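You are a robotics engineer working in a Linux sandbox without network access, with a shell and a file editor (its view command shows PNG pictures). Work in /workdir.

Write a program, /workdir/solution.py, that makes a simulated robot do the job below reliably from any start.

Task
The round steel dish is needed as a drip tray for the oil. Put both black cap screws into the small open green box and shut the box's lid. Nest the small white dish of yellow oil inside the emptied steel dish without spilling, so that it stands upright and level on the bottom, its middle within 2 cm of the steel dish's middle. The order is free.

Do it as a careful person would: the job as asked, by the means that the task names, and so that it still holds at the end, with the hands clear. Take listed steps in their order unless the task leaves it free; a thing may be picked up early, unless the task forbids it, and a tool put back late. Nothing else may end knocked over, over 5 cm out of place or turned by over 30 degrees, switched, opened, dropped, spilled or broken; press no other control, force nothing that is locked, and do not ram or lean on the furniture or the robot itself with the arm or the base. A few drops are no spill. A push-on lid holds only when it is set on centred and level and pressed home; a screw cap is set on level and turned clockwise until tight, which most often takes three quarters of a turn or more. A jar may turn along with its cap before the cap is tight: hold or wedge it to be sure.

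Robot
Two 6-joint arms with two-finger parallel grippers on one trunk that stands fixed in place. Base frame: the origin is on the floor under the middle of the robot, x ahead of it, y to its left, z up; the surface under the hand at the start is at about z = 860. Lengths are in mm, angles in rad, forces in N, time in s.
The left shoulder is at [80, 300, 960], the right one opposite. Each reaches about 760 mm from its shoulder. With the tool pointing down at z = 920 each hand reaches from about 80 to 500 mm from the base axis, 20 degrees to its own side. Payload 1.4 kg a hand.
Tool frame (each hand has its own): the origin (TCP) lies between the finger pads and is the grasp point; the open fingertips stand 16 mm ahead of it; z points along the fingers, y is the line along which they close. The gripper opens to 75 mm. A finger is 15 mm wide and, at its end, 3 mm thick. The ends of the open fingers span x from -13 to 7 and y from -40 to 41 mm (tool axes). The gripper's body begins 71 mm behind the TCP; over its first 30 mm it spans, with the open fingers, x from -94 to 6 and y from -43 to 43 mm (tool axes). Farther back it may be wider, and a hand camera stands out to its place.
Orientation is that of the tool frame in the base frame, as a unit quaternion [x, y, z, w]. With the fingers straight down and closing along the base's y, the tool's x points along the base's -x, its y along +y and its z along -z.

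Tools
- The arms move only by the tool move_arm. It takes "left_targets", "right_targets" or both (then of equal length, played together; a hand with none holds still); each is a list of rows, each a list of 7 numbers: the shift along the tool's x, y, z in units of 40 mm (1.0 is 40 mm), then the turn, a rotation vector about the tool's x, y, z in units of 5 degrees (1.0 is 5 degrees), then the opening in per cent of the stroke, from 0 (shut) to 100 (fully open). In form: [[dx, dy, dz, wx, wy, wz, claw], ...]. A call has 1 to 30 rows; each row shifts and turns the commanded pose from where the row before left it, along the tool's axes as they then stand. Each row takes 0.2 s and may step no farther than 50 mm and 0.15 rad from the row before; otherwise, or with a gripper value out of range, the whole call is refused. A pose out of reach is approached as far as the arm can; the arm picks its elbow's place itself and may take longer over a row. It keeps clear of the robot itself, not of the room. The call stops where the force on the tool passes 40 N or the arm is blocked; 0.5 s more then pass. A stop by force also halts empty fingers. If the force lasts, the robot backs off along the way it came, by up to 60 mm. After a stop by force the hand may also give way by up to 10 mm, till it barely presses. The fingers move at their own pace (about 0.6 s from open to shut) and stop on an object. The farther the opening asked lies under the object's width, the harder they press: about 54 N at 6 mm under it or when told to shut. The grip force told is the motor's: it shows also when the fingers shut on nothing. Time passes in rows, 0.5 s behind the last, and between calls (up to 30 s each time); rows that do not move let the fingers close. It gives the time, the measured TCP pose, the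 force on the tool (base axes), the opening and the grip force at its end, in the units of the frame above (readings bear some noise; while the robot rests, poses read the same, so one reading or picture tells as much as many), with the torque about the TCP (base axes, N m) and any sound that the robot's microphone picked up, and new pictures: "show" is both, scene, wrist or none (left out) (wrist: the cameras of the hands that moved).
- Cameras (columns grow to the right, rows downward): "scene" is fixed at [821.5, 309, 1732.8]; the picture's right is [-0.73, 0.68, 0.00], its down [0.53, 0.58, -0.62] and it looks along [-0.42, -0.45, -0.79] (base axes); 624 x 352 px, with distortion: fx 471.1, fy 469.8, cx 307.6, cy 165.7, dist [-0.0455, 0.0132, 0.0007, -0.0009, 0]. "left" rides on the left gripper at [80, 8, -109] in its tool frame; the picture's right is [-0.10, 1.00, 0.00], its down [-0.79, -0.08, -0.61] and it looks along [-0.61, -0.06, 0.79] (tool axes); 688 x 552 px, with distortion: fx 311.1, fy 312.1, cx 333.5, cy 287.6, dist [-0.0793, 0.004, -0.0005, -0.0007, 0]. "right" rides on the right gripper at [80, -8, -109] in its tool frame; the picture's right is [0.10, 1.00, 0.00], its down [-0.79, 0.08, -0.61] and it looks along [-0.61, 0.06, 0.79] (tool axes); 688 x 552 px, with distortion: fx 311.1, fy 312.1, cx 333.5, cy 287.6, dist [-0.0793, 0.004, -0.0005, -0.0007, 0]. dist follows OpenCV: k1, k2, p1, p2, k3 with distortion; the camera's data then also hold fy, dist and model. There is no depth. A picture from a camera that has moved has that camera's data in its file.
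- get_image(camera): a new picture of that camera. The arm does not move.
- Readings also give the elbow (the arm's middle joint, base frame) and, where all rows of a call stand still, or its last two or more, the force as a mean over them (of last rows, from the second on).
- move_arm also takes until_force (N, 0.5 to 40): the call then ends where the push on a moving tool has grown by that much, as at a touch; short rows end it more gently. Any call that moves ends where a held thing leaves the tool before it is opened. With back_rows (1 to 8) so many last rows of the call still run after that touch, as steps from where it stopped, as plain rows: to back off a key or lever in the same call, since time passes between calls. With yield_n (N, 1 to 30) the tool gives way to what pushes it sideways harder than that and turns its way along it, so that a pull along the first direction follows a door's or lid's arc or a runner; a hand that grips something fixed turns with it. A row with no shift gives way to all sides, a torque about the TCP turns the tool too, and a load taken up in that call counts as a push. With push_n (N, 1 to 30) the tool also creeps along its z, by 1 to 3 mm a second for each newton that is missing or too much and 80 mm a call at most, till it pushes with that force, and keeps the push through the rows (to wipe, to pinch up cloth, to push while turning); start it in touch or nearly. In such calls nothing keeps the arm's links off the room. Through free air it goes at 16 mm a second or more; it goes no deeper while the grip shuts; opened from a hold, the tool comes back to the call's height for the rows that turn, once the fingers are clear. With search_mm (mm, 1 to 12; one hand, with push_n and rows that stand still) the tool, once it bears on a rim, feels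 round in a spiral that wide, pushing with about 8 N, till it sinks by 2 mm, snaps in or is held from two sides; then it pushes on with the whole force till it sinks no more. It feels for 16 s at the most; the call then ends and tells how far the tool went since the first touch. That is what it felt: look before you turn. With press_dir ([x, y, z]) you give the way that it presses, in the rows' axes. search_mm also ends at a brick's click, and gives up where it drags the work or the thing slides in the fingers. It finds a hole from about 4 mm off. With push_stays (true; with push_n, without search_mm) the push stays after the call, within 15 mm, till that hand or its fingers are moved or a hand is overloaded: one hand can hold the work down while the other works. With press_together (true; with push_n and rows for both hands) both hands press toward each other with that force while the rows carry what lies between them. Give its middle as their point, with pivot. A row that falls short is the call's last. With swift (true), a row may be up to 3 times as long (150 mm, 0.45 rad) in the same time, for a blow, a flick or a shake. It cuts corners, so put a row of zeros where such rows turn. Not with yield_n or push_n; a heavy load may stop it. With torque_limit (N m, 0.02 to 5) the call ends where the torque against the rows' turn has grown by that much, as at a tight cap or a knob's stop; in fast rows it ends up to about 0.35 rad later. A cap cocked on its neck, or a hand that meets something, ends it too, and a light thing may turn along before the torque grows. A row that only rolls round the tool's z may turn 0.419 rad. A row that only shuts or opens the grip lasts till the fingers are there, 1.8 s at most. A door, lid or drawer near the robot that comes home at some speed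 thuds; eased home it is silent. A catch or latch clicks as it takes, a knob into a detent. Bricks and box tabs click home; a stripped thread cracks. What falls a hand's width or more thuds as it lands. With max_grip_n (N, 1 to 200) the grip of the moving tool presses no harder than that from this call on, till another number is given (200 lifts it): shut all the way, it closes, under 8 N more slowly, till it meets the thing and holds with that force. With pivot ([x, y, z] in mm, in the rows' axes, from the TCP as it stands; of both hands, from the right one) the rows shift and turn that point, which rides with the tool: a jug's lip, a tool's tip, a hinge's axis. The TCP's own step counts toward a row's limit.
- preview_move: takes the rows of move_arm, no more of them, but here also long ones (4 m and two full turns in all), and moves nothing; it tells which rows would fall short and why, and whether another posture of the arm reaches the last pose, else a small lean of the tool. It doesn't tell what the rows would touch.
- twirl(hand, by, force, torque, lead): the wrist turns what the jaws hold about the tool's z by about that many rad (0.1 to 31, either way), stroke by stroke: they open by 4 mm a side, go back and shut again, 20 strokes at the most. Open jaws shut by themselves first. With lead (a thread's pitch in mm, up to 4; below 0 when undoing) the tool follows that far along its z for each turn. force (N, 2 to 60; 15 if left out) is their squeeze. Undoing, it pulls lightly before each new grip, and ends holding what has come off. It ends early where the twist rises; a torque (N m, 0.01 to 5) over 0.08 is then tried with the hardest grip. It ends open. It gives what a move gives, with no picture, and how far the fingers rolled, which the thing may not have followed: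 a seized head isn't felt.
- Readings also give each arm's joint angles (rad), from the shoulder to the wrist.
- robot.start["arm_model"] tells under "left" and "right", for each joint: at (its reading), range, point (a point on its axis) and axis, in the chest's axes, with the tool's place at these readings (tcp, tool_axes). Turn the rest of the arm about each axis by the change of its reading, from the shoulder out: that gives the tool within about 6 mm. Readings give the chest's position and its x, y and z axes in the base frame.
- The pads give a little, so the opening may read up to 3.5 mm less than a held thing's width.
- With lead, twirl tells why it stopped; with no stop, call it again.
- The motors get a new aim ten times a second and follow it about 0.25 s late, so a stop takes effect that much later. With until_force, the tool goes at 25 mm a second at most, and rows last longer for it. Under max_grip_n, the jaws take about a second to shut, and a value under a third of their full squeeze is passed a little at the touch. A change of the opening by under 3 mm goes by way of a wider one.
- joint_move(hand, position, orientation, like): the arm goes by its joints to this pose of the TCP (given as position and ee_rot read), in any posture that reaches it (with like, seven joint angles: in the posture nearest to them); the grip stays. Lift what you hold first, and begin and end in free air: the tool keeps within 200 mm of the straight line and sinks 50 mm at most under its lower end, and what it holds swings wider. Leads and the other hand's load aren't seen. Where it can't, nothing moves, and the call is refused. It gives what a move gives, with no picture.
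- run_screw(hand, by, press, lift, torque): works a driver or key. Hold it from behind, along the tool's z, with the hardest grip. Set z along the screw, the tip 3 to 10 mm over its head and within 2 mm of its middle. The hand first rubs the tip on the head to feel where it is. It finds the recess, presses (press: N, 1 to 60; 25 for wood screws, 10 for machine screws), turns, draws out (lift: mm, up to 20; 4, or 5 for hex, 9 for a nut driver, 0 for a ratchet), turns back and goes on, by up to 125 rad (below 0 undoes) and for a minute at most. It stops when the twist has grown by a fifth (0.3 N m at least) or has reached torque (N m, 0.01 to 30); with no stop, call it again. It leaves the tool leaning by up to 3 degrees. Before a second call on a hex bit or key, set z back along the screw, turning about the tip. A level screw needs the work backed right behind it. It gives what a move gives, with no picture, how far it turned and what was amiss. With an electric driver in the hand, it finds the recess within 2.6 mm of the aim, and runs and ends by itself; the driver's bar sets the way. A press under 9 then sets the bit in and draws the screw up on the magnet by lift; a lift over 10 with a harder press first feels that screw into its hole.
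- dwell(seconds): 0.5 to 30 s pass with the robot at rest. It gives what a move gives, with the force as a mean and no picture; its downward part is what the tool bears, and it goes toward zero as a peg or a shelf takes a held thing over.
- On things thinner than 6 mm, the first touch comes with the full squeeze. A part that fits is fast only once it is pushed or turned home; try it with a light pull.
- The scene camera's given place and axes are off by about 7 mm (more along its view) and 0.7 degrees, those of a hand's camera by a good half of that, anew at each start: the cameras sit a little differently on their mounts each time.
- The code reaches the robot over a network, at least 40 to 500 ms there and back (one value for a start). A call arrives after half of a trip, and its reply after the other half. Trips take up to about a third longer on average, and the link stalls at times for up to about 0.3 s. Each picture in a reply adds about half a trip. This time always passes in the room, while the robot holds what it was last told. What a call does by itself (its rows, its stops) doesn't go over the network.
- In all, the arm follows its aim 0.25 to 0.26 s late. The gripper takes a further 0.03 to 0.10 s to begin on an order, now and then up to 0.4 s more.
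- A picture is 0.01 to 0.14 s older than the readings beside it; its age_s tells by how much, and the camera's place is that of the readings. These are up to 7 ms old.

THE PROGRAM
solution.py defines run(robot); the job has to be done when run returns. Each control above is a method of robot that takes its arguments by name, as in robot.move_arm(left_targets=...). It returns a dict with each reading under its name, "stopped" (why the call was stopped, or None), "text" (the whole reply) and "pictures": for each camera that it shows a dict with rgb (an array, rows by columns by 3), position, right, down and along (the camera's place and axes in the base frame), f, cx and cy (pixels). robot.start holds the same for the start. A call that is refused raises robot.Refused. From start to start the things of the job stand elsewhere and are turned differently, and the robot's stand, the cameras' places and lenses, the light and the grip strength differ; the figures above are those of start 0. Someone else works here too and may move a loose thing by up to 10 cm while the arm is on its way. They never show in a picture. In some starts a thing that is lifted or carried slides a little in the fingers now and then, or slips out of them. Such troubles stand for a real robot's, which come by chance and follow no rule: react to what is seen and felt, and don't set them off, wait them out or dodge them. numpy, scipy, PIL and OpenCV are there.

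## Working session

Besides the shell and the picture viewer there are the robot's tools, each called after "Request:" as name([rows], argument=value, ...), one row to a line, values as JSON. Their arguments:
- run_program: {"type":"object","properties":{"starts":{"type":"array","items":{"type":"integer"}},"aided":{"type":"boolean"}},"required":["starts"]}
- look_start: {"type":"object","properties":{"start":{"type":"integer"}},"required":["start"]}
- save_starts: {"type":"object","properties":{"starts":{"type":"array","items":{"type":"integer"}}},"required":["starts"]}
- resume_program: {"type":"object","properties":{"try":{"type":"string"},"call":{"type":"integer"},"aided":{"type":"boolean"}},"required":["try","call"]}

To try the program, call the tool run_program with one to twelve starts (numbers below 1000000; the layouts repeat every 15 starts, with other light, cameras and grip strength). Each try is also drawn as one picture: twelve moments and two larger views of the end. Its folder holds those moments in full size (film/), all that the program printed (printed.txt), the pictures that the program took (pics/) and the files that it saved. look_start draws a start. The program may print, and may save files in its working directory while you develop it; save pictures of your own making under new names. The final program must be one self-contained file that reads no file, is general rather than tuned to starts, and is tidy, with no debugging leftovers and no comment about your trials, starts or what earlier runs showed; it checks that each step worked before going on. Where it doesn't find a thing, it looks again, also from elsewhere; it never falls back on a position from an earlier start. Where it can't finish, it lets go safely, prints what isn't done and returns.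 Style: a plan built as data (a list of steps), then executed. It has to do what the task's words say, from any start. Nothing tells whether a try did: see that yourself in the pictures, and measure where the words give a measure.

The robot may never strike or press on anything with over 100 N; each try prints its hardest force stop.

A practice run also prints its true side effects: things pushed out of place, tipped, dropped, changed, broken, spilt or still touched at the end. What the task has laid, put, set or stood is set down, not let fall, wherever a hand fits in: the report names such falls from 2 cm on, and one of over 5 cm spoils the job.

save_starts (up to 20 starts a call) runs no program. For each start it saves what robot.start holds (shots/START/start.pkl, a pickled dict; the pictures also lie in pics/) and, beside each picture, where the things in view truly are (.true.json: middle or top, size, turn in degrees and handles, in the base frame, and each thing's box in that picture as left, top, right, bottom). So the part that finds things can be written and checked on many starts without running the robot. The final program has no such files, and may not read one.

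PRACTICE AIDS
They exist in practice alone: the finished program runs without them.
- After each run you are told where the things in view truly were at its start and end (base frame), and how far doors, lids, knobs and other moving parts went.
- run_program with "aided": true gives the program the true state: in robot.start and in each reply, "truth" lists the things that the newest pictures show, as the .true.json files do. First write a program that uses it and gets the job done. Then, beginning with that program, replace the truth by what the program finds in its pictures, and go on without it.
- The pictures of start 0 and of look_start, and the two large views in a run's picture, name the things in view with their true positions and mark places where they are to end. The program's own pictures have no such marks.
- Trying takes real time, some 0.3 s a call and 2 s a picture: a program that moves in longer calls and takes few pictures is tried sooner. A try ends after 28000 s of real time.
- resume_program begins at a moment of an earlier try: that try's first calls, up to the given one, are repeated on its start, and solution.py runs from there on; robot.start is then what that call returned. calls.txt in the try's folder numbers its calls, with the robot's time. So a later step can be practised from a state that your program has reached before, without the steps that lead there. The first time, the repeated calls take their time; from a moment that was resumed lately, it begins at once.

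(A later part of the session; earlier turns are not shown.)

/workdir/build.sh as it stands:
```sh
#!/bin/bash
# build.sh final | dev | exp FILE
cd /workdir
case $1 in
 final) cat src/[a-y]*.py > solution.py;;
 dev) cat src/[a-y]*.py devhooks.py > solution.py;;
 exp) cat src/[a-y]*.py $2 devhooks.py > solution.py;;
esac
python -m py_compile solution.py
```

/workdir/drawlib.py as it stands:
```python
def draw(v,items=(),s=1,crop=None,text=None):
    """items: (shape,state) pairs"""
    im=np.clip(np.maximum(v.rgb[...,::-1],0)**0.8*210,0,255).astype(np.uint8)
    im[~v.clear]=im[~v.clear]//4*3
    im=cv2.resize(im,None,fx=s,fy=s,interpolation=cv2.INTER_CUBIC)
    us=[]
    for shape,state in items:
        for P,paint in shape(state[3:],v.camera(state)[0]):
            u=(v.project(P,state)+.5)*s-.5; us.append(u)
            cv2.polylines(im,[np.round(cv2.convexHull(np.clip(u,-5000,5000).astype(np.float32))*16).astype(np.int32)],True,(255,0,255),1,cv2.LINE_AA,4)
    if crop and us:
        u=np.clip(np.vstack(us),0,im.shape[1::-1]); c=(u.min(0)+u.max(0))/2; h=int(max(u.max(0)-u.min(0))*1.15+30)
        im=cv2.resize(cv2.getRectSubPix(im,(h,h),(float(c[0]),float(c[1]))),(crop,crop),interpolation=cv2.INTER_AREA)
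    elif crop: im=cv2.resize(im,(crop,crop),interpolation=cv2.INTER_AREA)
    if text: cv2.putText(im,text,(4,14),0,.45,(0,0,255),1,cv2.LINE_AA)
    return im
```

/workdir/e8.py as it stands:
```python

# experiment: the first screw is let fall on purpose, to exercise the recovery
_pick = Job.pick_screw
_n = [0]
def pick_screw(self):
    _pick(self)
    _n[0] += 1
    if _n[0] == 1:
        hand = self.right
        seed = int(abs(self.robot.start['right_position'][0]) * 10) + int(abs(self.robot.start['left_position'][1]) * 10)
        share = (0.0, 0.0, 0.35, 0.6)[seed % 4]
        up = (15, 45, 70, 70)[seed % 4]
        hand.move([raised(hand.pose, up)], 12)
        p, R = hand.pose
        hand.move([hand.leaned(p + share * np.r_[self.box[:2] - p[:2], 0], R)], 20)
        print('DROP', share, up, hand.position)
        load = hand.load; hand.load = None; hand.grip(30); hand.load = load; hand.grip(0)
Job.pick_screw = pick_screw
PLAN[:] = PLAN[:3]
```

Request:
run_program(starts=[120,121,122,123,125,127], aided=true)

```text
start 120: the program crashed; ended at 21 s after 11 calls; force stops 0; side effects: cap screw is still touched; picture: runs/023_start120/film.png
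truly, at the start (base frame, mm): cap screw middle [530.0, 25.0, 890.0], turned -90.0 degrees; cap screw box top [562.0, -306.0, 862.0], turned -41.0 degrees; cap screw middle [530.0, -25.0, 890.0], turned -90.0 degrees; cap screw box lid middle [534.0, -339.0, 941.0], turned to 120.0 degrees (shut 0.0, open 150.0); dish of linseed oil middle [500.0, 144.0, 875.0], turned -85.0 degrees; parts dish top [530.0, 0.0, 874.0], turned -90.0 degrees; cap screw box middle [562.0, -306.0, 887.0], turned -41.0 degrees; button middle [706.0, -350.0, 884.0], slid to -0.0 (shut 0.0, open 2.0); lock washer box lid middle [703.0, 249.0, 903.0], turned to -0.0 degrees (shut 0.0, open 150.0); lock washer box middle [705.0, 249.0, 881.0], turned -100.0 degrees; wood moisture meter middle [725.0, -350.0, 872.0], turned -90.0 degrees; steel parts dish middle [530.0, 0.0, 881.0], turned -90.0 degrees; taper plug box middle [743.0, 144.0, 887.0], turned -91.0 degrees; taper plug box lid middle [745.0, 144.0, 914.0], turned to -0.0 degrees (shut 0.0, open 150.0); parts scale tare button middle [689.0, -565.0, 879.0], slid to -0.0 (shut 0.0, open 2.0); screw bag middle [851.0, 367.0, 871.0], turned -90.0 degrees
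truly, at the end (base frame, mm): cap screw middle [530.0, 25.0, 890.0], turned -90.0 degrees; cap screw box top [562.0, -306.0, 862.0], turned -41.0 degrees; cap screw middle [529.0, -27.0, 907.0], turned -90.0 degrees; cap screw box lid middle [534.0, -339.0, 941.0], turned to 120.0 degrees (shut 0.0, open 150.0); dish of linseed oil middle [500.0, 144.0, 875.0], turned -85.0 degrees; parts dish top [530.0, 0.0, 874.0], turned -90.0 degrees; steel parts dish middle [530.0, 0.0, 881.0], turned -90.0 degrees; taper plug box lid middle [745.0, 144.0, 914.0], turned to -0.0 degrees (shut 0.0, open 150.0); taper plug box middle [743.0, 144.0, 887.0], turned -91.0 degrees; cap screw box middle [562.0, -306.0, 887.0], turned -41.0 degrees; lock washer box lid middle [703.0, 249.0, 903.0], turned to -0.0 degrees (shut 0.0, open 150.0); lock washer box middle [705.0, 249.0, 881.0], turned -100.0 degrees; clamp lever middle [869.0, 80.0, 869.0], turned to -0.0 degrees (shut 0.0, open 40.0); clamp arm middle [874.0, 78.0, 894.0], turned to -0.0 degrees (shut 0.0, open 90.0); button middle [706.0, -350.0, 884.0], slid to -0.0 (shut 0.0, open 2.0); wood moisture meter middle [725.0, -350.0, 872.0], turned -90.0 degrees
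truly, parts that move: cap screw box lid turns from 0 (shut) to 150 (open) degrees: 120 at the start, 120 to 120 on the way, 120 at the end; button slides from 0 (shut) to 2 (open) mm: -0 at the start, -0 to -0 on the way, -0 at the end; lock washer box lid turns from 0 (shut) to 150 (open) degrees: -0 at the start, -0 to -0 on the way, -0 at the end; taper plug box lid turns from 0 (shut) to 150 (open) degrees: -0 at the start, -0 to -0 on the way, -0 at the end; parts scale tare button slides from 0 (shut) to 2 (open) mm: -0 at the start, -0 to -0 on the way, -0 at the end; clamp arm turns from 0 (shut) to 90 (open) degrees: -0 at the start, -0 to -0 on the way, -0 at the end; clamp lever turns from 0 (shut) to 40 (open) degrees: -0 at the start, -0 to -0 on the way, -0 at the end
Traceback (most recent call last):
  File "solution.py", line 1384, in run
    try: _run(_Robot(robot))
         ~~~~^^^^^^^^^^^^^^^
  File "solution.py", line 1273, in run
    if step.needs in done and carry_out(job, step):
                              ~~~~~~~~~^^^^^^^^^^^
  File "solution.py", line 1263, in carry_out
    if attempt(job, step.action, *step.arguments):
       ~~~~~~~^^^^^^^^^^^^^^^^^^^^^^^^^^^^^^^^^^^
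  File "solution.py", line 1254, in attempt
    action(job, *arguments)
    ~~~~~~^^^^^^^^^^^^^^^^^
  File "solution.py", line 1038, in stow_screw
    self.pick_screw()
    ~~~~~~~~~~~~~~~^^
  File "solution.py", line 1375, in g
    dbg('=====', name, *a); return f(self, *a)
                                   ~^^^^^^^^^^
  File "solution.py", line 1283, in pick_screw
    _n[0] += 1
TypeError: can only concatenate str (not "int") to str

start 121: the program crashed; ended at 28 s after 14 calls; force stops 0; side effects: cap screw is still touched; picture: runs/023_start121/film.png
truly, at the start (base frame, mm): cap screw middle [580.0, -25.0, 890.0], turned -90.0 degrees; cap screw box top [520.0, -284.0, 862.0], turned -124.0 degrees; cap screw middle [580.0, -75.0, 890.0], turned -90.0 degrees; cap screw box lid middle [484.0, -260.0, 941.0], turned to 120.0 degrees (shut 0.0, open 150.0); dish of linseed oil middle [543.0, 115.0, 875.0], turned 62.0 degrees; parts dish top [580.0, -50.0, 874.0], turned -90.0 degrees; cap screw box middle [520.0, -284.0, 887.0], turned -124.0 degrees; steel parts dish middle [580.0, -50.0, 881.0], turned -90.0 degrees; lock washer box lid middle [753.0, 199.0, 903.0], turned to -0.0 degrees (shut 0.0, open 150.0); lock washer box middle [755.0, 199.0, 881.0], turned -100.0 degrees; taper plug box middle [793.0, 94.0, 887.0], turned -91.0 degrees; taper plug box lid middle [795.0, 94.0, 914.0], turned to -0.0 degrees (shut 0.0, open 150.0)
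truly, at the end (base frame, mm): cap screw middle [580.0, -25.0, 890.0], turned -90.0 degrees; cap screw box top [520.0, -284.0, 862.0], turned -124.0 degrees; cap screw middle [582.0, -74.0, 920.0], turned -90.0 degrees; cap screw box lid middle [484.0, -260.0, 941.0], turned to 120.0 degrees (shut 0.0, open 150.0); dish of linseed oil middle [543.0, 115.0, 875.0], turned 62.0 degrees; parts dish top [580.0, -50.0, 874.0], turned -90.0 degrees; steel parts dish middle [580.0, -50.0, 881.0], turned -90.0 degrees; cap screw box middle [520.0, -284.0, 887.0], turned -124.0 degrees; taper plug box lid middle [795.0, 94.0, 914.0], turned to -0.0 degrees (shut 0.0, open 150.0); taper plug box middle [793.0, 94.0, 887.0], turned -91.0 degrees; lock washer box lid middle [753.0, 199.0, 903.0], turned to -0.0 degrees (shut 0.0, open 150.0); lock washer box middle [755.0, 199.0, 881.0], turned -100.0 degrees; wood moisture meter middle [775.0, -400.0, 872.0], turned -90.0 degrees; pellet bag middle [971.0, -108.0, 885.0], turned -90.0 degrees; stripping disc middle [928.0, 127.0, 905.0], turned -91.0 degrees; toggle clamp middle [973.0, 19.0, 882.0], turned -101.0 degrees
truly, parts that move: cap screw box lid turns from 0 (shut) to 150 (open) degrees: 120 at the start, 120 to 120 on the way, 120 at the end; lock washer box lid turns from 0 (shut) to 150 (open) degrees: -0 at the start, -0 to -0 on the way, -0 at the end; taper plug box lid turns from 0 (shut) to 150 (open) degrees: -0 at the start, -0 to -0 on the way, -0 at the end; button slides from 0 (shut) to 2 (open) mm: -0 at the start, -0 to -0 on the way, -0 at the end; clamp arm turns from 0 (shut) to 90 (open) degrees: -0 at the start, -0 to -0 on the way, -0 at the end; clamp lever turns from 0 (shut) to 40 (open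) degrees: -0 at the start, -0 to -0 on the way, -0 at the end
Traceback (most recent call last):
  File "solution.py", line 1384, in run
    try: _run(_Robot(robot))
         ~~~~^^^^^^^^^^^^^^^
  File "solution.py", line 1273, in run
    if step.needs in done and carry_out(job, step):
                              ~~~~~~~~~^^^^^^^^^^^
  File "solution.py", line 1263, in carry_out
    if attempt(job, step.action, *step.arguments):
       ~~~~~~~^^^^^^^^^^^^^^^^^^^^^^^^^^^^^^^^^^^
  File "solution.py", line 1254, in attempt
    action(job, *arguments)
    ~~~~~~^^^^^^^^^^^^^^^^^
  File "solution.py", line 1038, in stow_screw
    self.pick_screw()
    ~~~~~~~~~~~~~~~^^
  File "solution.py", line 1375, in g
    dbg('=====', name, *a); return f(self, *a)
                                   ~^^^^^^^^^^
  File "solution.py", line 1283, in pick_screw
    _n[0] += 1
TypeError: can only concatenate str (not "int") to str

start 122: the program crashed; ended at 25 s after 13 calls; force stops 0; side effects: cap screw is still touched; picture: runs/023_start122/film.png
truly, at the start (base frame, mm): cap screw middle [580.0, -25.0, 890.0], turned -90.0 degrees; cap screw box top [624.0, -350.0, 862.0], turned 46.0 degrees; cap screw middle [580.0, -75.0, 890.0], turned -90.0 degrees; cap screw box lid middle [655.0, -380.0, 941.0], turned to 120.0 degrees (shut 0.0, open 150.0); dish of linseed oil middle [541.0, 118.0, 875.0], turned -74.0 degrees; parts dish top [580.0, -50.0, 874.0], turned -90.0 degrees; cap screw box middle [624.0, -350.0, 887.0], turned 46.0 degrees; steel parts dish middle [580.0, -50.0, 881.0], turned -90.0 degrees; lock washer box lid middle [753.0, 199.0, 903.0], turned to -0.0 degrees (shut 0.0, open 150.0); lock washer box middle [755.0, 199.0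, 881.0], turned -100.0 degrees; button middle [756.0, -400.0, 884.0], slid to -0.0 (shut 0.0, open 2.0); wood moisture meter middle [775.0, -400.0, 872.0], turned -90.0 degrees; taper plug box middle [793.0, 94.0, 887.0], turned -91.0 degrees; taper plug box lid middle [795.0, 94.0, 914.0], turned to -0.0 degrees (shut 0.0, open 150.0)
truly, at the end (base frame, mm): cap screw middle [580.0, -25.0, 890.0], turned -90.0 degrees; cap screw box top [624.0, -350.0, 862.0], turned 46.0 degrees; cap screw middle [578.0, -77.0, 902.0], turned -89.0 degrees; cap screw box lid middle [655.0, -380.0, 941.0], turned to 120.0 degrees (shut 0.0, open 150.0); dish of linseed oil middle [541.0, 118.0, 875.0], turned -74.0 degrees; parts dish top [580.0, -50.0, 874.0], turned -90.0 degrees; steel parts dish middle [580.0, -50.0, 881.0], turned -90.0 degrees; cap screw box middle [624.0, -350.0, 887.0], turned 46.0 degrees; taper plug box lid middle [795.0, 94.0, 914.0], turned to -0.0 degrees (shut 0.0, open 150.0); taper plug box middle [793.0, 94.0, 887.0], turned -91.0 degrees; lock washer box lid middle [753.0, 199.0, 903.0], turned to -0.0 degrees (shut 0.0, open 150.0); lock washer box middle [755.0, 199.0, 881.0], turned -100.0 degrees; clamp lever middle [919.0, 30.0, 869.0], turned to -0.0 degrees (shut 0.0, open 40.0); clamp arm middle [924.0, 28.0, 894.0], turned to -0.0 degrees (shut 0.0, open 90.0); button middle [756.0, -400.0, 884.0], slid to -0.0 (shut 0.0, open 2.0); wood moisture meter middle [775.0, -400.0, 872.0], turned -90.0 degrees
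truly, parts that move: cap screw box lid turns from 0 (shut) to 150 (open) degrees: 120 at the start, 120 to 120 on the way, 120 at the end; lock washer box lid turns from 0 (shut) to 150 (open) degrees: -0 at the start, -0 to -0 on the way, -0 at the end; button slides from 0 (shut) to 2 (open) mm: -0 at the start, -0 to -0 on the way, -0 at the end; taper plug box lid turns from 0 (shut) to 150 (open) degrees: -0 at the start, -0 to -0 on the way, -0 at the end; clamp arm turns from 0 (shut) to 90 (open) degrees: -0 at the start, -0 to -0 on the way, -0 at the end; clamp lever turns from 0 (shut) to 40 (open) degrees: -0 at the start, -0 to -0 on the way, -0 at the end
Traceback (most recent call last):
  File "solution.py", line 1384, in run
    try: _run(_Robot(robot))
         ~~~~^^^^^^^^^^^^^^^
  File "solution.py", line 1273, in run
    if step.needs in done and carry_out(job, step):
                              ~~~~~~~~~^^^^^^^^^^^
  File "solution.py", line 1263, in carry_out
    if attempt(job, step.action, *step.arguments):
       ~~~~~~~^^^^^^^^^^^^^^^^^^^^^^^^^^^^^^^^^^^
  File "solution.py", line 1254, in attempt
    action(job, *arguments)
    ~~~~~~^^^^^^^^^^^^^^^^^
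  File "solution.py", line 1038, in stow_screw
    self.pick_screw()
    ~~~~~~~~~~~~~~~^^
  File "solution.py", line 1375, in g
    dbg('=====', name, *a); return f(self, *a)
                                   ~^^^^^^^^^^
  File "solution.py", line 1283, in pick_screw
    _n[0] += 1
TypeError: can only concatenate str (not "int") to str

start 123: the program crashed; ended at 20 s after 11 calls; force stops 0; side effects: cap screw is still touched; picture: runs/023_start123/film.png
truly, at the start (base frame, mm): cap screw middle [530.0, -25.0, 890.0], turned -90.0 degrees; cap screw box top [556.0, -238.0, 862.0], turned 83.0 degrees; cap screw middle [530.0, -75.0, 890.0], turned -90.0 degrees; cap screw box lid middle [599.0, -243.0, 941.0], turned to 120.0 degrees (shut 0.0, open 150.0); dish of linseed oil middle [435.0, 261.0, 875.0], turned 46.0 degrees; parts dish top [530.0, -50.0, 874.0], turned -90.0 degrees; cap screw box middle [556.0, -238.0, 887.0], turned 83.0 degrees; steel parts dish middle [530.0, -50.0, 881.0], turned -90.0 degrees; button middle [706.0, -400.0, 884.0], slid to -0.0 (shut 0.0, open 2.0); wood moisture meter middle [725.0, -400.0, 872.0], turned -90.0 degrees; lock washer box lid middle [703.0, 199.0, 903.0], turned to -0.0 degrees (shut 0.0, open 150.0); lock washer box middle [705.0, 199.0, 881.0], turned -100.0 degrees; parts scale tare button middle [689.0, -615.0, 879.0], slid to -0.0 (shut 0.0, open 2.0)
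truly, at the end (base frame, mm): cap screw middle [530.0, -25.0, 890.0], turned -90.0 degrees; cap screw box top [556.0, -238.0, 862.0], turned 83.0 degrees; cap screw middle [529.0, -76.0, 906.0], turned -90.0 degrees; cap screw box lid middle [599.0, -243.0, 941.0], turned to 120.0 degrees (shut 0.0, open 150.0); dish of linseed oil middle [435.0, 261.0, 875.0], turned 46.0 degrees; parts dish top [530.0, -50.0, 874.0], turned -90.0 degrees; steel parts dish middle [530.0, -50.0, 881.0], turned -90.0 degrees; cap screw box middle [556.0, -238.0, 887.0], turned 83.0 degrees; taper plug box lid middle [745.0, 94.0, 914.0], turned to -0.0 degrees (shut 0.0, open 150.0); taper plug box middle [743.0, 94.0, 887.0], turned -91.0 degrees; lock washer box lid middle [703.0, 199.0, 903.0], turned to -0.0 degrees (shut 0.0, open 150.0); lock washer box middle [705.0, 199.0, 881.0], turned -100.0 degrees; clamp arm middle [874.0, 28.0, 894.0], turned to -0.0 degrees (shut 0.0, open 90.0); button middle [706.0, -400.0, 884.0], slid to -0.0 (shut 0.0, open 2.0); wood moisture meter middle [725.0, -400.0, 872.0], turned -90.0 degrees; pellet bag middle [921.0, -108.0, 885.0], turned -90.0 degrees
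truly, parts that move: cap screw box lid turns from 0 (shut) to 150 (open) degrees: 120 at the start, 120 to 120 on the way, 120 at the end; button slides from 0 (shut) to 2 (open) mm: -0 at the start, -0 to -0 on the way, -0 at the end; lock washer box lid turns from 0 (shut) to 150 (open) degrees: -0 at the start, -0 to -0 on the way, -0 at the end; parts scale tare button slides from 0 (shut) to 2 (open) mm: -0 at the start, -0 to -0 on the way, -0 at the end; taper plug box lid turns from 0 (shut) to 150 (open) degrees: -0 at the start, -0 to -0 on the way, -0 at the end; clamp arm turns from 0 (shut) to 90 (open) degrees: -0 at the start, -0 to -0 on the way, -0 at the end; clamp lever turns from 0 (shut) to 40 (open) degrees: -0 at the start, -0 to -0 on the way, -0 at the end
Traceback (most recent call last):
  File "solution.py", line 1384, in run
    try: _run(_Robot(robot))
         ~~~~^^^^^^^^^^^^^^^
  File "solution.py", line 1273, in run
    if step.needs in done and carry_out(job, step):
                              ~~~~~~~~~^^^^^^^^^^^
  File "solution.py", line 1263, in carry_out
    if attempt(job, step.action, *step.arguments):
       ~~~~~~~^^^^^^^^^^^^^^^^^^^^^^^^^^^^^^^^^^^
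  File "solution.py", line 1254, in attempt
    action(job, *arguments)
    ~~~~~~^^^^^^^^^^^^^^^^^
  File "solution.py", line 1038, in stow_screw
    self.pick_screw()
    ~~~~~~~~~~~~~~~^^
  File "solution.py", line 1375, in g
    dbg('=====', name, *a); return f(self, *a)
                                   ~^^^^^^^^^^
  File "solution.py", line 1283, in pick_screw
    _n[0] += 1
TypeError: can only concatenate str (not "int") to str

start 125: the program crashed; ended at 20 s after 12 calls; force stops 0; side effects: cap screw is still touched; picture: runs/023_start125/film.png
truly, at the start (base frame, mm): cap screw middle [580.0, -25.0, 890.0], turned -90.0 degrees; cap screw box top [542.0, -290.0, 862.0], turned -167.0 degrees; cap screw middle [580.0, -75.0, 890.0], turned -90.0 degrees; cap screw box lid middle [532.0, -248.0, 941.0], turned to 120.0 degrees (shut 0.0, open 150.0); dish of linseed oil middle [625.0, 128.0, 875.0], turned 30.0 degrees; parts dish top [580.0, -50.0, 874.0], turned -90.0 degrees; cap screw box middle [542.0, -290.0, 887.0], turned -167.0 degrees; steel parts dish middle [580.0, -50.0, 881.0], turned -90.0 degrees; button middle [756.0, -400.0, 884.0], slid to -0.0 (shut 0.0, open 2.0); lock washer box lid middle [753.0, 199.0, 903.0], turned to -0.0 degrees (shut 0.0, open 150.0); lock washer box middle [755.0, 199.0, 881.0], turned -100.0 degrees; wood moisture meter middle [775.0, -400.0, 872.0], turned -90.0 degrees; taper plug box middle [793.0, 94.0, 887.0], turned -91.0 degrees; taper plug box lid middle [795.0, 94.0, 914.0], turned to -0.0 degrees (shut 0.0, open 150.0)
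truly, at the end (base frame, mm): cap screw middle [580.0, -25.0, 890.0], turned -90.0 degrees; cap screw middle [576.0, -76.0, 907.0], turned -90.0 degrees; cap screw box lid middle [532.0, -248.0, 941.0], turned to 120.0 degrees (shut 0.0, open 150.0); dish of linseed oil middle [625.0, 128.0, 875.0], turned 30.0 degrees; parts dish top [580.0, -50.0, 874.0], turned -90.0 degrees; steel parts dish middle [580.0, -50.0, 881.0], turned -90.0 degrees; cap screw box middle [542.0, -290.0, 887.0], turned -167.0 degrees; taper plug box lid middle [795.0, 94.0, 914.0], turned to -0.0 degrees (shut 0.0, open 150.0); taper plug box middle [793.0, 94.0, 887.0], turned -91.0 degrees; lock washer box lid middle [753.0, 199.0, 903.0], turned to -0.0 degrees (shut 0.0, open 150.0); lock washer box middle [755.0, 199.0, 881.0], turned -100.0 degrees; clamp arm middle [924.0, 28.0, 894.0], turned to -0.0 degrees (shut 0.0, open 90.0); button middle [756.0, -400.0, 884.0], slid to -0.0 (shut 0.0, open 2.0); wood moisture meter middle [775.0, -400.0, 872.0], turned -90.0 degrees; pellet bag middle [971.0, -108.0, 885.0], turned -90.0 degrees; stripping disc middle [928.0, 127.0, 905.0], turned -91.0 degrees
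truly, parts that move: cap screw box lid turns from 0 (shut) to 150 (open) degrees: 120 at the start, 120 to 120 on the way, 120 at the end; button slides from 0 (shut) to 2 (open) mm: -0 at the start, -0 to -0 on the way, -0 at the end; lock washer box lid turns from 0 (shut) to 150 (open) degrees: -0 at the start, -0 to -0 on the way, -0 at the end; taper plug box lid turns from 0 (shut) to 150 (open) degrees: -0 at the start, -0 to -0 on the way, -0 at the end; clamp arm turns from 0 (shut) to 90 (open) degrees: -0 at the start, -0 to -0 on the way, -0 at the end; clamp lever turns from 0 (shut) to 40 (open) degrees: -0 at the start, -0 to -0 on the way, -0 at the end
Traceback (most recent call last):
  File "solution.py", line 1384, in run
    try: _run(_Robot(robot))
         ~~~~^^^^^^^^^^^^^^^
  File "solution.py", line 1273, in run
    if step.needs in done and carry_out(job, step):
                              ~~~~~~~~~^^^^^^^^^^^
  File "solution.py", line 1263, in carry_out
    if attempt(job, step.action, *step.arguments):
       ~~~~~~~^^^^^^^^^^^^^^^^^^^^^^^^^^^^^^^^^^^
  File "solution.py", line 1254, in attempt
    action(job, *arguments)
    ~~~~~~^^^^^^^^^^^^^^^^^
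  File "solution.py", line 1038, in stow_screw
    self.pick_screw()
    ~~~~~~~~~~~~~~~^^
  File "solution.py", line 1375, in g
    dbg('=====', name, *a); return f(self, *a)
                                   ~^^^^^^^^^^
  File "solution.py", line 1283, in pick_screw
    _n[0] += 1
TypeError: can only concatenate str (not "int") to str

start 127: the program crashed; ended at 20 s after 11 calls; force stops 0; side effects: cap screw is still touched; picture: runs/023_start127/film.png
truly, at the start (base frame, mm): cap screw middle [530.0, -75.0, 890.0], turned -90.0 degrees; cap screw middle [530.0, -125.0, 890.0], turned -90.0 degrees; cap screw box lid middle [532.0, -368.0, 941.0], turned to 120.0 degrees (shut 0.0, open 150.0); dish of linseed oil middle [560.0, 122.0, 875.0], turned -106.0 degrees; parts dish top [530.0, -100.0, 874.0], turned -90.0 degrees; cap screw box middle [509.0, -405.0, 887.0], turned 148.0 degrees; steel parts dish middle [530.0, -100.0, 881.0], turned -90.0 degrees; lock washer box lid middle [703.0, 149.0, 903.0], turned to -0.0 degrees (shut 0.0, open 150.0); button middle [706.0, -450.0, 884.0], slid to -0.0 (shut 0.0, open 2.0); lock washer box middle [705.0, 149.0, 881.0], turned -100.0 degrees; wood moisture meter middle [725.0, -450.0, 872.0], turned -90.0 degrees; screw bag middle [851.0, 267.0, 871.0], turned -90.0 degrees; taper plug box middle [743.0, 44.0, 887.0], turned -91.0 degrees; taper plug box lid middle [745.0, 44.0, 914.0], turned to -0.0 degrees (shut 0.0, open 150.0)
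truly, at the end (base frame, mm): cap screw middle [530.0, -75.0, 890.0], turned -90.0 degrees; cap screw middle [528.0, -126.0, 900.0], turned -86.0 degrees; cap screw box lid middle [532.0, -368.0, 941.0], turned to 120.0 degrees (shut 0.0, open 150.0); dish of linseed oil middle [560.0, 122.0, 875.0], turned -106.0 degrees; parts dish top [530.0, -100.0, 874.0], turned -90.0 degrees; steel parts dish middle [530.0, -100.0, 881.0], turned -90.0 degrees; taper plug box lid middle [745.0, 44.0, 914.0], turned to -0.0 degrees (shut 0.0, open 150.0); taper plug box middle [743.0, 44.0, 887.0], turned -91.0 degrees; cap screw box middle [509.0, -405.0, 887.0], turned 148.0 degrees; lock washer box lid middle [703.0, 149.0, 903.0], turned to -0.0 degrees (shut 0.0, open 150.0); lock washer box middle [705.0, 149.0, 881.0], turned -100.0 degrees; clamp lever middle [869.0, -20.0, 869.0], turned to -0.0 degrees (shut 0.0, open 40.0); clamp arm middle [874.0, -22.0, 894.0], turned to -0.0 degrees (shut 0.0, open 90.0); button middle [706.0, -450.0, 884.0], slid to -0.0 (shut 0.0, open 2.0); wood moisture meter middle [725.0, -450.0, 872.0], turned -90.0 degrees; pellet bag middle [921.0, -158.0, 885.0], turned -90.0 degrees
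truly, parts that move: cap screw box lid turns from 0 (shut) to 150 (open) degrees: 120 at the start, 120 to 120 on the way, 120 at the end; lock washer box lid turns from 0 (shut) to 150 (open) degrees: -0 at the start, -0 to -0 on the way, -0 at the end; button slides from 0 (shut) to 2 (open) mm: -0 at the start, -0 to -0 on the way, -0 at the end; taper plug box lid turns from 0 (shut) to 150 (open) degrees: -0 at the start, -0 to -0 on the way, -0 at the end; clamp arm turns from 0 (shut) to 90 (open) degrees: -0 at the start, -0 to -0 on the way, -0 at the end; clamp lever turns from 0 (shut) to 40 (open) degrees: -0 at the start, -0 to -0 on the way, -0 at the end
Traceback (most recent call last):
  File "solution.py", line 1384, in run
    try: _run(_Robot(robot))
         ~~~~^^^^^^^^^^^^^^^
  File "solution.py", line 1273, in run
    if step.needs in done and carry_out(job, step):
                              ~~~~~~~~~^^^^^^^^^^^
  File "solution.py", line 1263, in carry_out
    if attempt(job, step.action, *step.arguments):
       ~~~~~~~^^^^^^^^^^^^^^^^^^^^^^^^^^^^^^^^^^^
  File "solution.py", line 1254, in attempt
    action(job, *arguments)
    ~~~~~~^^^^^^^^^^^^^^^^^
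  File "solution.py", line 1038, in stow_screw
    self.pick_screw()
    ~~~~~~~~~~~~~~~^^
  File "solution.py", line 1375, in g
    dbg('=====', name, *a); return f(self, *a)
                                   ~^^^^^^^^^^
  File "solution.py", line 1283, in pick_screw
    _n[0] += 1
TypeError: can only concatenate str (not "int") to str
```

```bash
cd /workdir && sed -i 's/_n\[0\]/_picks[0]/g; s/^_n = /_picks = /' e8.py && ./build.sh exp e8.py && grep -n "_picks" solution.py
```

```text
1280:_picks = [0]
1283:    _picks[0] += 1
1284:    if _picks[0] == 1:
```

Request:
run_program(starts=[120,121,122,123,125], aided=true)

```text
start 120: the program ran to its end; ended at 118 s after 59 calls; force stops 0; side effects: none; picture: runs/024_start120/film.png
truly, at the start (base frame, mm): cap screw middle [530.0, 25.0, 890.0], turned -90.0 degrees; cap screw box top [562.0, -306.0, 862.0], turned -41.0 degrees; cap screw middle [530.0, -25.0, 890.0], turned -90.0 degrees; cap screw box lid middle [534.0, -339.0, 941.0], turned to 120.0 degrees (shut 0.0, open 150.0); dish of linseed oil middle [500.0, 144.0, 875.0], turned -85.0 degrees; parts dish top [530.0, 0.0, 874.0], turned -90.0 degrees; cap screw box middle [562.0, -306.0, 887.0], turned -41.0 degrees; button middle [706.0, -350.0, 884.0], slid to -0.0 (shut 0.0, open 2.0); lock washer box lid middle [703.0, 249.0, 903.0], turned to -0.0 degrees (shut 0.0, open 150.0); lock washer box middle [705.0, 249.0, 881.0], turned -100.0 degrees; wood moisture meter middle [725.0, -350.0, 872.0], turned -90.0 degrees; steel parts dish middle [530.0, 0.0, 881.0], turned -90.0 degrees; taper plug box middle [743.0, 144.0, 887.0], turned -91.0 degrees; taper plug box lid middle [745.0, 144.0, 914.0], turned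 to -0.0 degrees (shut 0.0, open 150.0); parts scale tare button middle [689.0, -565.0, 879.0], slid to -0.0 (shut 0.0, open 2.0); screw bag middle [851.0, 367.0, 871.0], turned -90.0 degrees
truly, at the end (base frame, mm): cap screw middle [566.0, -297.0, 878.0], turned -81.0 degrees; cap screw box top [562.0, -306.0, 862.0], turned -41.0 degrees; cap screw middle [561.0, -322.0, 878.0], turned -79.0 degrees; cap screw box lid middle [533.0, -339.0, 940.0], turned to 122.0 degrees (shut 0.0, open 150.0); dish of linseed oil middle [500.0, 144.0, 875.0], turned -85.0 degrees; parts dish top [530.0, 0.0, 874.0], turned -90.0 degrees; cap screw box middle [562.0, -306.0, 887.0], turned -41.0 degrees; button middle [706.0, -350.0, 884.0], slid to -0.0 (shut 0.0, open 2.0); wood moisture meter middle [725.0, -350.0, 872.0], turned -90.0 degrees; lock washer box lid middle [703.0, 249.0, 903.0], turned to -0.0 degrees (shut 0.0, open 150.0); parts scale tare button middle [689.0, -565.0, 879.0], slid to -0.0 (shut 0.0, open 2.0); steel parts dish middle [530.0, 0.0, 881.0], turned -90.0 degrees; lock washer box middle [705.0, 249.0, 881.0], turned -100.0 degrees; parts scale middle [775.0, -510.0, 869.0], turned -90.0 degrees; sanding block middle [880.0, -335.0, 875.0], turned -10.0 degrees; taper plug box lid middle [745.0, 144.0, 914.0], turned to -0.0 degrees (shut 0.0, open 150.0)
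truly, parts that move: cap screw box lid turns from 0 (shut) to 150 (open) degrees: 120 at the start, 120 to 122 on the way, 122 at the end; button slides from 0 (shut) to 2 (open) mm: -0 at the start, -0 to -0 on the way, -0 at the end; lock washer box lid turns from 0 (shut) to 150 (open) degrees: -0 at the start, -0 to -0 on the way, -0 at the end; taper plug box lid turns from 0 (shut) to 150 (open) degrees: -0 at the start, -0 to -0 on the way, -0 at the end; parts scale tare button slides from 0 (shut) to 2 (open) mm: -0 at the start, -0 to -0 on the way, -0 at the end; clamp arm turns from 0 (shut) to 90 (open) degrees: -0 at the start, -0 to -0 on the way, -0 at the end; clamp lever turns from 0 (shut) to 40 (open) degrees: -0 at the start, -0 to -0 on the way, -0 at the end
DROP 0.0 15 [528.2 -23.8 944.6]
stow_screw: the screw slipped out of the fingers
The job is done.

start 121: the program ran to its end; ended at 144 s after 67 calls; force stops 0; side effects: none; picture: runs/024_start121/film.png
truly, at the start (base frame, mm): cap screw middle [580.0, -25.0, 890.0], turned -90.0 degrees; cap screw box top [520.0, -284.0, 862.0], turned -124.0 degrees; cap screw middle [580.0, -75.0, 890.0], turned -90.0 degrees; cap screw box lid middle [484.0, -260.0, 941.0], turned to 120.0 degrees (shut 0.0, open 150.0); dish of linseed oil middle [543.0, 115.0, 875.0], turned 62.0 degrees; parts dish top [580.0, -50.0, 874.0], turned -90.0 degrees; cap screw box middle [520.0, -284.0, 887.0], turned -124.0 degrees; steel parts dish middle [580.0, -50.0, 881.0], turned -90.0 degrees; lock washer box lid middle [753.0, 199.0, 903.0], turned to -0.0 degrees (shut 0.0, open 150.0); lock washer box middle [755.0, 199.0, 881.0], turned -100.0 degrees; taper plug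 box middle [793.0, 94.0, 887.0], turned -91.0 degrees; taper plug box lid middle [795.0, 94.0, 914.0], turned to -0.0 degrees (shut 0.0, open 150.0)
truly, at the end (base frame, mm): cap screw middle [526.0, -306.0, 887.0], turned -170.0 degrees; cap screw box top [520.0, -284.0, 862.0], turned -124.0 degrees; cap screw middle [518.0, -289.0, 871.0], turned -124.0 degrees; cap screw box lid middle [483.0, -259.0, 940.0], turned to 123.6 degrees (shut 0.0, open 150.0); dish of linseed oil middle [543.0, 115.0, 875.0], turned 62.0 degrees; parts dish top [580.0, -50.0, 874.0], turned -90.0 degrees; cap screw box middle [520.0, -284.0, 887.0], turned -124.0 degrees; steel parts dish middle [580.0, -50.0, 881.0], turned -90.0 degrees; button middle [756.0, -400.0, 884.0], slid to -0.0 (shut 0.0, open 2.0); wood moisture meter middle [775.0, -400.0, 872.0], turned -90.0 degrees; lock washer box lid middle [753.0, 199.0, 903.0], turned to -0.0 degrees (shut 0.0, open 150.0); lock washer box middle [755.0, 199.0, 881.0], turned -100.0 degrees; parts scale tare button middle [739.0, -615.0, 879.0], slid to -0.0 (shut 0.0, open 2.0)
truly, parts that move: cap screw box lid turns from 0 (shut) to 150 (open) degrees: 120 at the start, 120 to 123.6 on the way, 123.6 at the end; lock washer box lid turns from 0 (shut) to 150 (open) degrees: -0 at the start, -0 to -0 on the way, -0 at the end; taper plug box lid turns from 0 (shut) to 150 (open) degrees: -0 at the start, -0 to -0 on the way, -0 at the end; button slides from 0 (shut) to 2 (open) mm: -0 at the start, -0 to -0 on the way, -0 at the end; clamp arm turns from 0 (shut) to 90 (open) degrees: -0 at the start, -0 to -0 on the way, -0 at the end; clamp lever turns from 0 (shut) to 40 (open) degrees: -0 at the start, -0 to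 -0 on the way, -0 at the end; parts scale tare button slides from 0 (shut) to 2 (open) mm: -0 at the start, -0 to -0 on the way, -0 at the end
DROP 0.35 70 [ 553.9 -147.7  996.5]
stow_screw: the screw slipped out of the fingers
The job is done.

start 122: the program ran to its end; ended at 112 s after 55 calls; force stops 0; side effects: none; picture: runs/024_start122/film.png
truly, at the start (base frame, mm): cap screw middle [580.0, -25.0, 890.0], turned -90.0 degrees; cap screw box top [624.0, -350.0, 862.0], turned 46.0 degrees; cap screw middle [580.0, -75.0, 890.0], turned -90.0 degrees; cap screw box lid middle [655.0, -380.0, 941.0], turned to 120.0 degrees (shut 0.0, open 150.0); dish of linseed oil middle [541.0, 118.0, 875.0], turned -74.0 degrees; parts dish top [580.0, -50.0, 874.0], turned -90.0 degrees; cap screw box middle [624.0, -350.0, 887.0], turned 46.0 degrees; steel parts dish middle [580.0, -50.0, 881.0], turned -90.0 degrees; lock washer box lid middle [753.0, 199.0, 903.0], turned to -0.0 degrees (shut 0.0, open 150.0); lock washer box middle [755.0, 199.0, 881.0], turned -100.0 degrees; button middle [756.0, -400.0, 884.0], slid to -0.0 (shut 0.0, open 2.0); wood moisture meter middle [775.0, -400.0, 872.0], turned -90.0 degrees; taper plug box middle [793.0, 94.0, 887.0], turned -91.0 degrees; taper plug box lid middle [795.0, 94.0, 914.0], turned to -0.0 degrees (shut 0.0, open 150.0)
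truly, at the end (base frame, mm): cap screw middle [616.0, -340.0, 878.0], turned -145.0 degrees; cap screw box top [623.0, -351.0, 862.0], turned 52.0 degrees; cap screw middle [641.0, -352.0, 878.0], turned -151.0 degrees; cap screw box lid middle [657.0, -378.0, 941.0], turned to 120.2 degrees (shut 0.0, open 150.0); dish of linseed oil middle [541.0, 118.0, 875.0], turned -74.0 degrees; parts dish top [580.0, -50.0, 874.0], turned -90.0 degrees; cap screw box middle [623.0, -351.0, 887.0], turned 52.0 degrees; button middle [756.0, -400.0, 884.0], slid to -0.0 (shut 0.0, open 2.0); wood moisture meter middle [775.0, -400.0, 872.0], turned -90.0 degrees; steel parts dish middle [580.0, -50.0, 881.0], turned -90.0 degrees; parts scale tare button middle [739.0, -615.0, 879.0], slid to -0.0 (shut 0.0, open 2.0); parts scale middle [825.0, -560.0, 869.0], turned -90.0 degrees; sanding block middle [930.0, -385.0, 875.0], turned -10.0 degrees; lock washer box lid middle [753.0, 199.0, 903.0], turned to -0.0 degrees (shut 0.0, open 150.0); lock washer box middle [755.0, 199.0, 881.0], turned -100.0 degrees
truly, parts that move: cap screw box lid turns from 0 (shut) to 150 (open) degrees: 120 at the start, 120 to 120.2 on the way, 120.2 at the end; lock washer box lid turns from 0 (shut) to 150 (open) degrees: -0 at the start, -0 to -0 on the way, -0 at the end; button slides from 0 (shut) to 2 (open) mm: -0 at the start, -0 to -0 on the way, -0 at the end; taper plug box lid turns from 0 (shut) to 150 (open) degrees: -0 at the start, -0 to -0 on the way, -0 at the end; clamp arm turns from 0 (shut) to 90 (open) degrees: -0 at the start, -0 to -0 on the way, -0 at the end; clamp lever turns from 0 (shut) to 40 (open) degrees: -0 at the start, -0 to -0 on the way, -0 at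 the end; parts scale tare button slides from 0 (shut) to 2 (open) mm: -0 at the start, -0 to -0 on the way, -0 at the end
DROP 0.0 45 [580.2 -87.2 956.8]
stow_screw: the screw slipped out of the fingers
The job is done.

start 123: the program ran to its end; ended at 96 s after 54 calls; force stops 0; side effects: none; picture: runs/024_start123/film.png
truly, at the start (base frame, mm): cap screw middle [530.0, -25.0, 890.0], turned -90.0 degrees; cap screw box top [556.0, -238.0, 862.0], turned 83.0 degrees; cap screw middle [530.0, -75.0, 890.0], turned -90.0 degrees; cap screw box lid middle [599.0, -243.0, 941.0], turned to 120.0 degrees (shut 0.0, open 150.0); dish of linseed oil middle [435.0, 261.0, 875.0], turned 46.0 degrees; parts dish top [530.0, -50.0, 874.0], turned -90.0 degrees; cap screw box middle [556.0, -238.0, 887.0], turned 83.0 degrees; steel parts dish middle [530.0, -50.0, 881.0], turned -90.0 degrees; button middle [706.0, -400.0, 884.0], slid to -0.0 (shut 0.0, open 2.0); wood moisture meter middle [725.0, -400.0, 872.0], turned -90.0 degrees; lock washer box lid middle [703.0, 199.0, 903.0], turned to -0.0 degrees (shut 0.0, open 150.0); lock washer box middle [705.0, 199.0, 881.0], turned -100.0 degrees; parts scale tare button middle [689.0, -615.0, 879.0], slid to -0.0 (shut 0.0, open 2.0)
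truly, at the end (base frame, mm): cap screw middle [544.0, -239.0, 878.0], turned -132.0 degrees; cap screw box top [556.0, -238.0, 862.0], turned 83.0 degrees; cap screw middle [572.0, -226.0, 878.0], turned -115.0 degrees; cap screw box lid middle [599.0, -243.0, 941.0], turned to 120.0 degrees (shut 0.0, open 150.0); dish of linseed oil middle [435.0, 261.0, 875.0], turned 46.0 degrees; parts dish top [530.0, -50.0, 874.0], turned -90.0 degrees; cap screw box middle [556.0, -238.0, 887.0], turned 83.0 degrees; steel parts dish middle [530.0, -50.0, 881.0], turned -90.0 degrees; button middle [706.0, -400.0, 884.0], slid to -0.0 (shut 0.0, open 2.0); wood moisture meter middle [725.0, -400.0, 872.0], turned -90.0 degrees; sanding block middle [880.0, -385.0, 875.0], turned -10.0 degrees; taper plug box lid middle [745.0, 94.0, 914.0], turned to -0.0 degrees (shut 0.0, open 150.0); taper plug box middle [743.0, 94.0, 887.0], turned -91.0 degrees; lock washer box lid middle [703.0, 199.0, 903.0], turned to -0.0 degrees (shut 0.0, open 150.0); parts scale tare button middle [689.0, -615.0, 879.0], slid to -0.0 (shut 0.0, open 2.0); parts scale middle [775.0, -560.0, 869.0], turned -90.0 degrees
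truly, parts that move: cap screw box lid turns from 0 (shut) to 150 (open) degrees: 120 at the start, 120 to 120 on the way, 120 at the end; button slides from 0 (shut) to 2 (open) mm: -0 at the start, -0 to -0 on the way, -0 at the end; lock washer box lid turns from 0 (shut) to 150 (open) degrees: -0 at the start, -0 to -0 on the way, -0 at the end; parts scale tare button slides from 0 (shut) to 2 (open) mm: -0 at the start, -0 to -0 on the way, -0 at the end; taper plug box lid turns from 0 (shut) to 150 (open) degrees: -0 at the start, -0 to -0 on the way, -0 at the end; clamp arm turns from 0 (shut) to 90 (open) degrees: -0 at the start, -0 to -0 on the way, -0 at the end; clamp lever turns from 0 (shut) to 40 (open) degrees: -0 at the start, -0 to -0 on the way, -0 at the end
DROP 0.0 15 [528.  -78.1 939.5]
stow_screw: the screw slipped out of the fingers
The job is done.

start 125: the program ran to its end; ended at 126 s after 85 calls; force stops 0; side effects: none; picture: runs/024_start125/film.png
truly, at the start (base frame, mm): cap screw middle [580.0, -25.0, 890.0], turned -90.0 degrees; cap screw box top [542.0, -290.0, 862.0], turned -167.0 degrees; cap screw middle [580.0, -75.0, 890.0], turned -90.0 degrees; cap screw box lid middle [532.0, -248.0, 941.0], turned to 120.0 degrees (shut 0.0, open 150.0); dish of linseed oil middle [625.0, 128.0, 875.0], turned 30.0 degrees; parts dish top [580.0, -50.0, 874.0], turned -90.0 degrees; cap screw box middle [542.0, -290.0, 887.0], turned -167.0 degrees; steel parts dish middle [580.0, -50.0, 881.0], turned -90.0 degrees; button middle [756.0, -400.0, 884.0], slid to -0.0 (shut 0.0, open 2.0); lock washer box lid middle [753.0, 199.0, 903.0], turned to -0.0 degrees (shut 0.0, open 150.0); lock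 washer box middle [755.0, 199.0, 881.0], turned -100.0 degrees; wood moisture meter middle [775.0, -400.0, 872.0], turned -90.0 degrees; taper plug box middle [793.0, 94.0, 887.0], turned -91.0 degrees; taper plug box lid middle [795.0, 94.0, 914.0], turned to -0.0 degrees (shut 0.0, open 150.0)
truly, at the end (base frame, mm): cap screw middle [580.0, -25.0, 890.0], turned -90.0 degrees; cap screw box top [542.0, -290.0, 862.0], turned -167.0 degrees; cap screw middle [617.0, -169.0, 876.0], turned -30.0 degrees; cap screw box lid middle [532.0, -248.0, 941.0], turned to 120.0 degrees (shut 0.0, open 150.0); dish of linseed oil middle [625.0, 128.0, 875.0], turned 30.0 degrees; parts dish top [580.0, -50.0, 874.0], turned -90.0 degrees; cap screw box middle [542.0, -290.0, 887.0], turned -167.0 degrees; steel parts dish middle [580.0, -50.0, 881.0], turned -90.0 degrees; lock washer box lid middle [753.0, 199.0, 903.0], turned to -0.0 degrees (shut 0.0, open 150.0); button middle [756.0, -400.0, 884.0], slid to -0.0 (shut 0.0, open 2.0); lock washer box middle [755.0, 199.0, 881.0], turned -100.0 degrees; wood moisture meter middle [775.0, -400.0, 872.0], turned -90.0 degrees
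truly, parts that move: cap screw box lid turns from 0 (shut) to 150 (open) degrees: 120 at the start, 120 to 120 on the way, 120 at the end; button slides from 0 (shut) to 2 (open) mm: -0 at the start, -0 to -0 on the way, -0 at the end; lock washer box lid turns from 0 (shut) to 150 (open) degrees: -0 at the start, -0 to -0 on the way, -0 at the end; taper plug box lid turns from 0 (shut) to 150 (open) degrees: -0 at the start, -0 to -0 on the way, -0 at the end; clamp arm turns from 0 (shut) to 90 (open) degrees: -0 at the start, -0 to -0 on the way, -0 at the end; clamp lever turns from 0 (shut) to 40 (open) degrees: -0 at the start, -0 to -0 on the way, -0 at the end
DROP 0.6 70 [ 541.8 -211.4  999.6]
stow_screw: the screw slipped out of the fingers
stow_screw: the fingers did not get the screw
stow_screw: the fingers did not get the screw
stow_screw: the fingers did not get the screw
stow_screw: the fingers did not get the screw
stow_screw: the fingers did not get the screw
Not done: first screw into the box; second screw into the box
```

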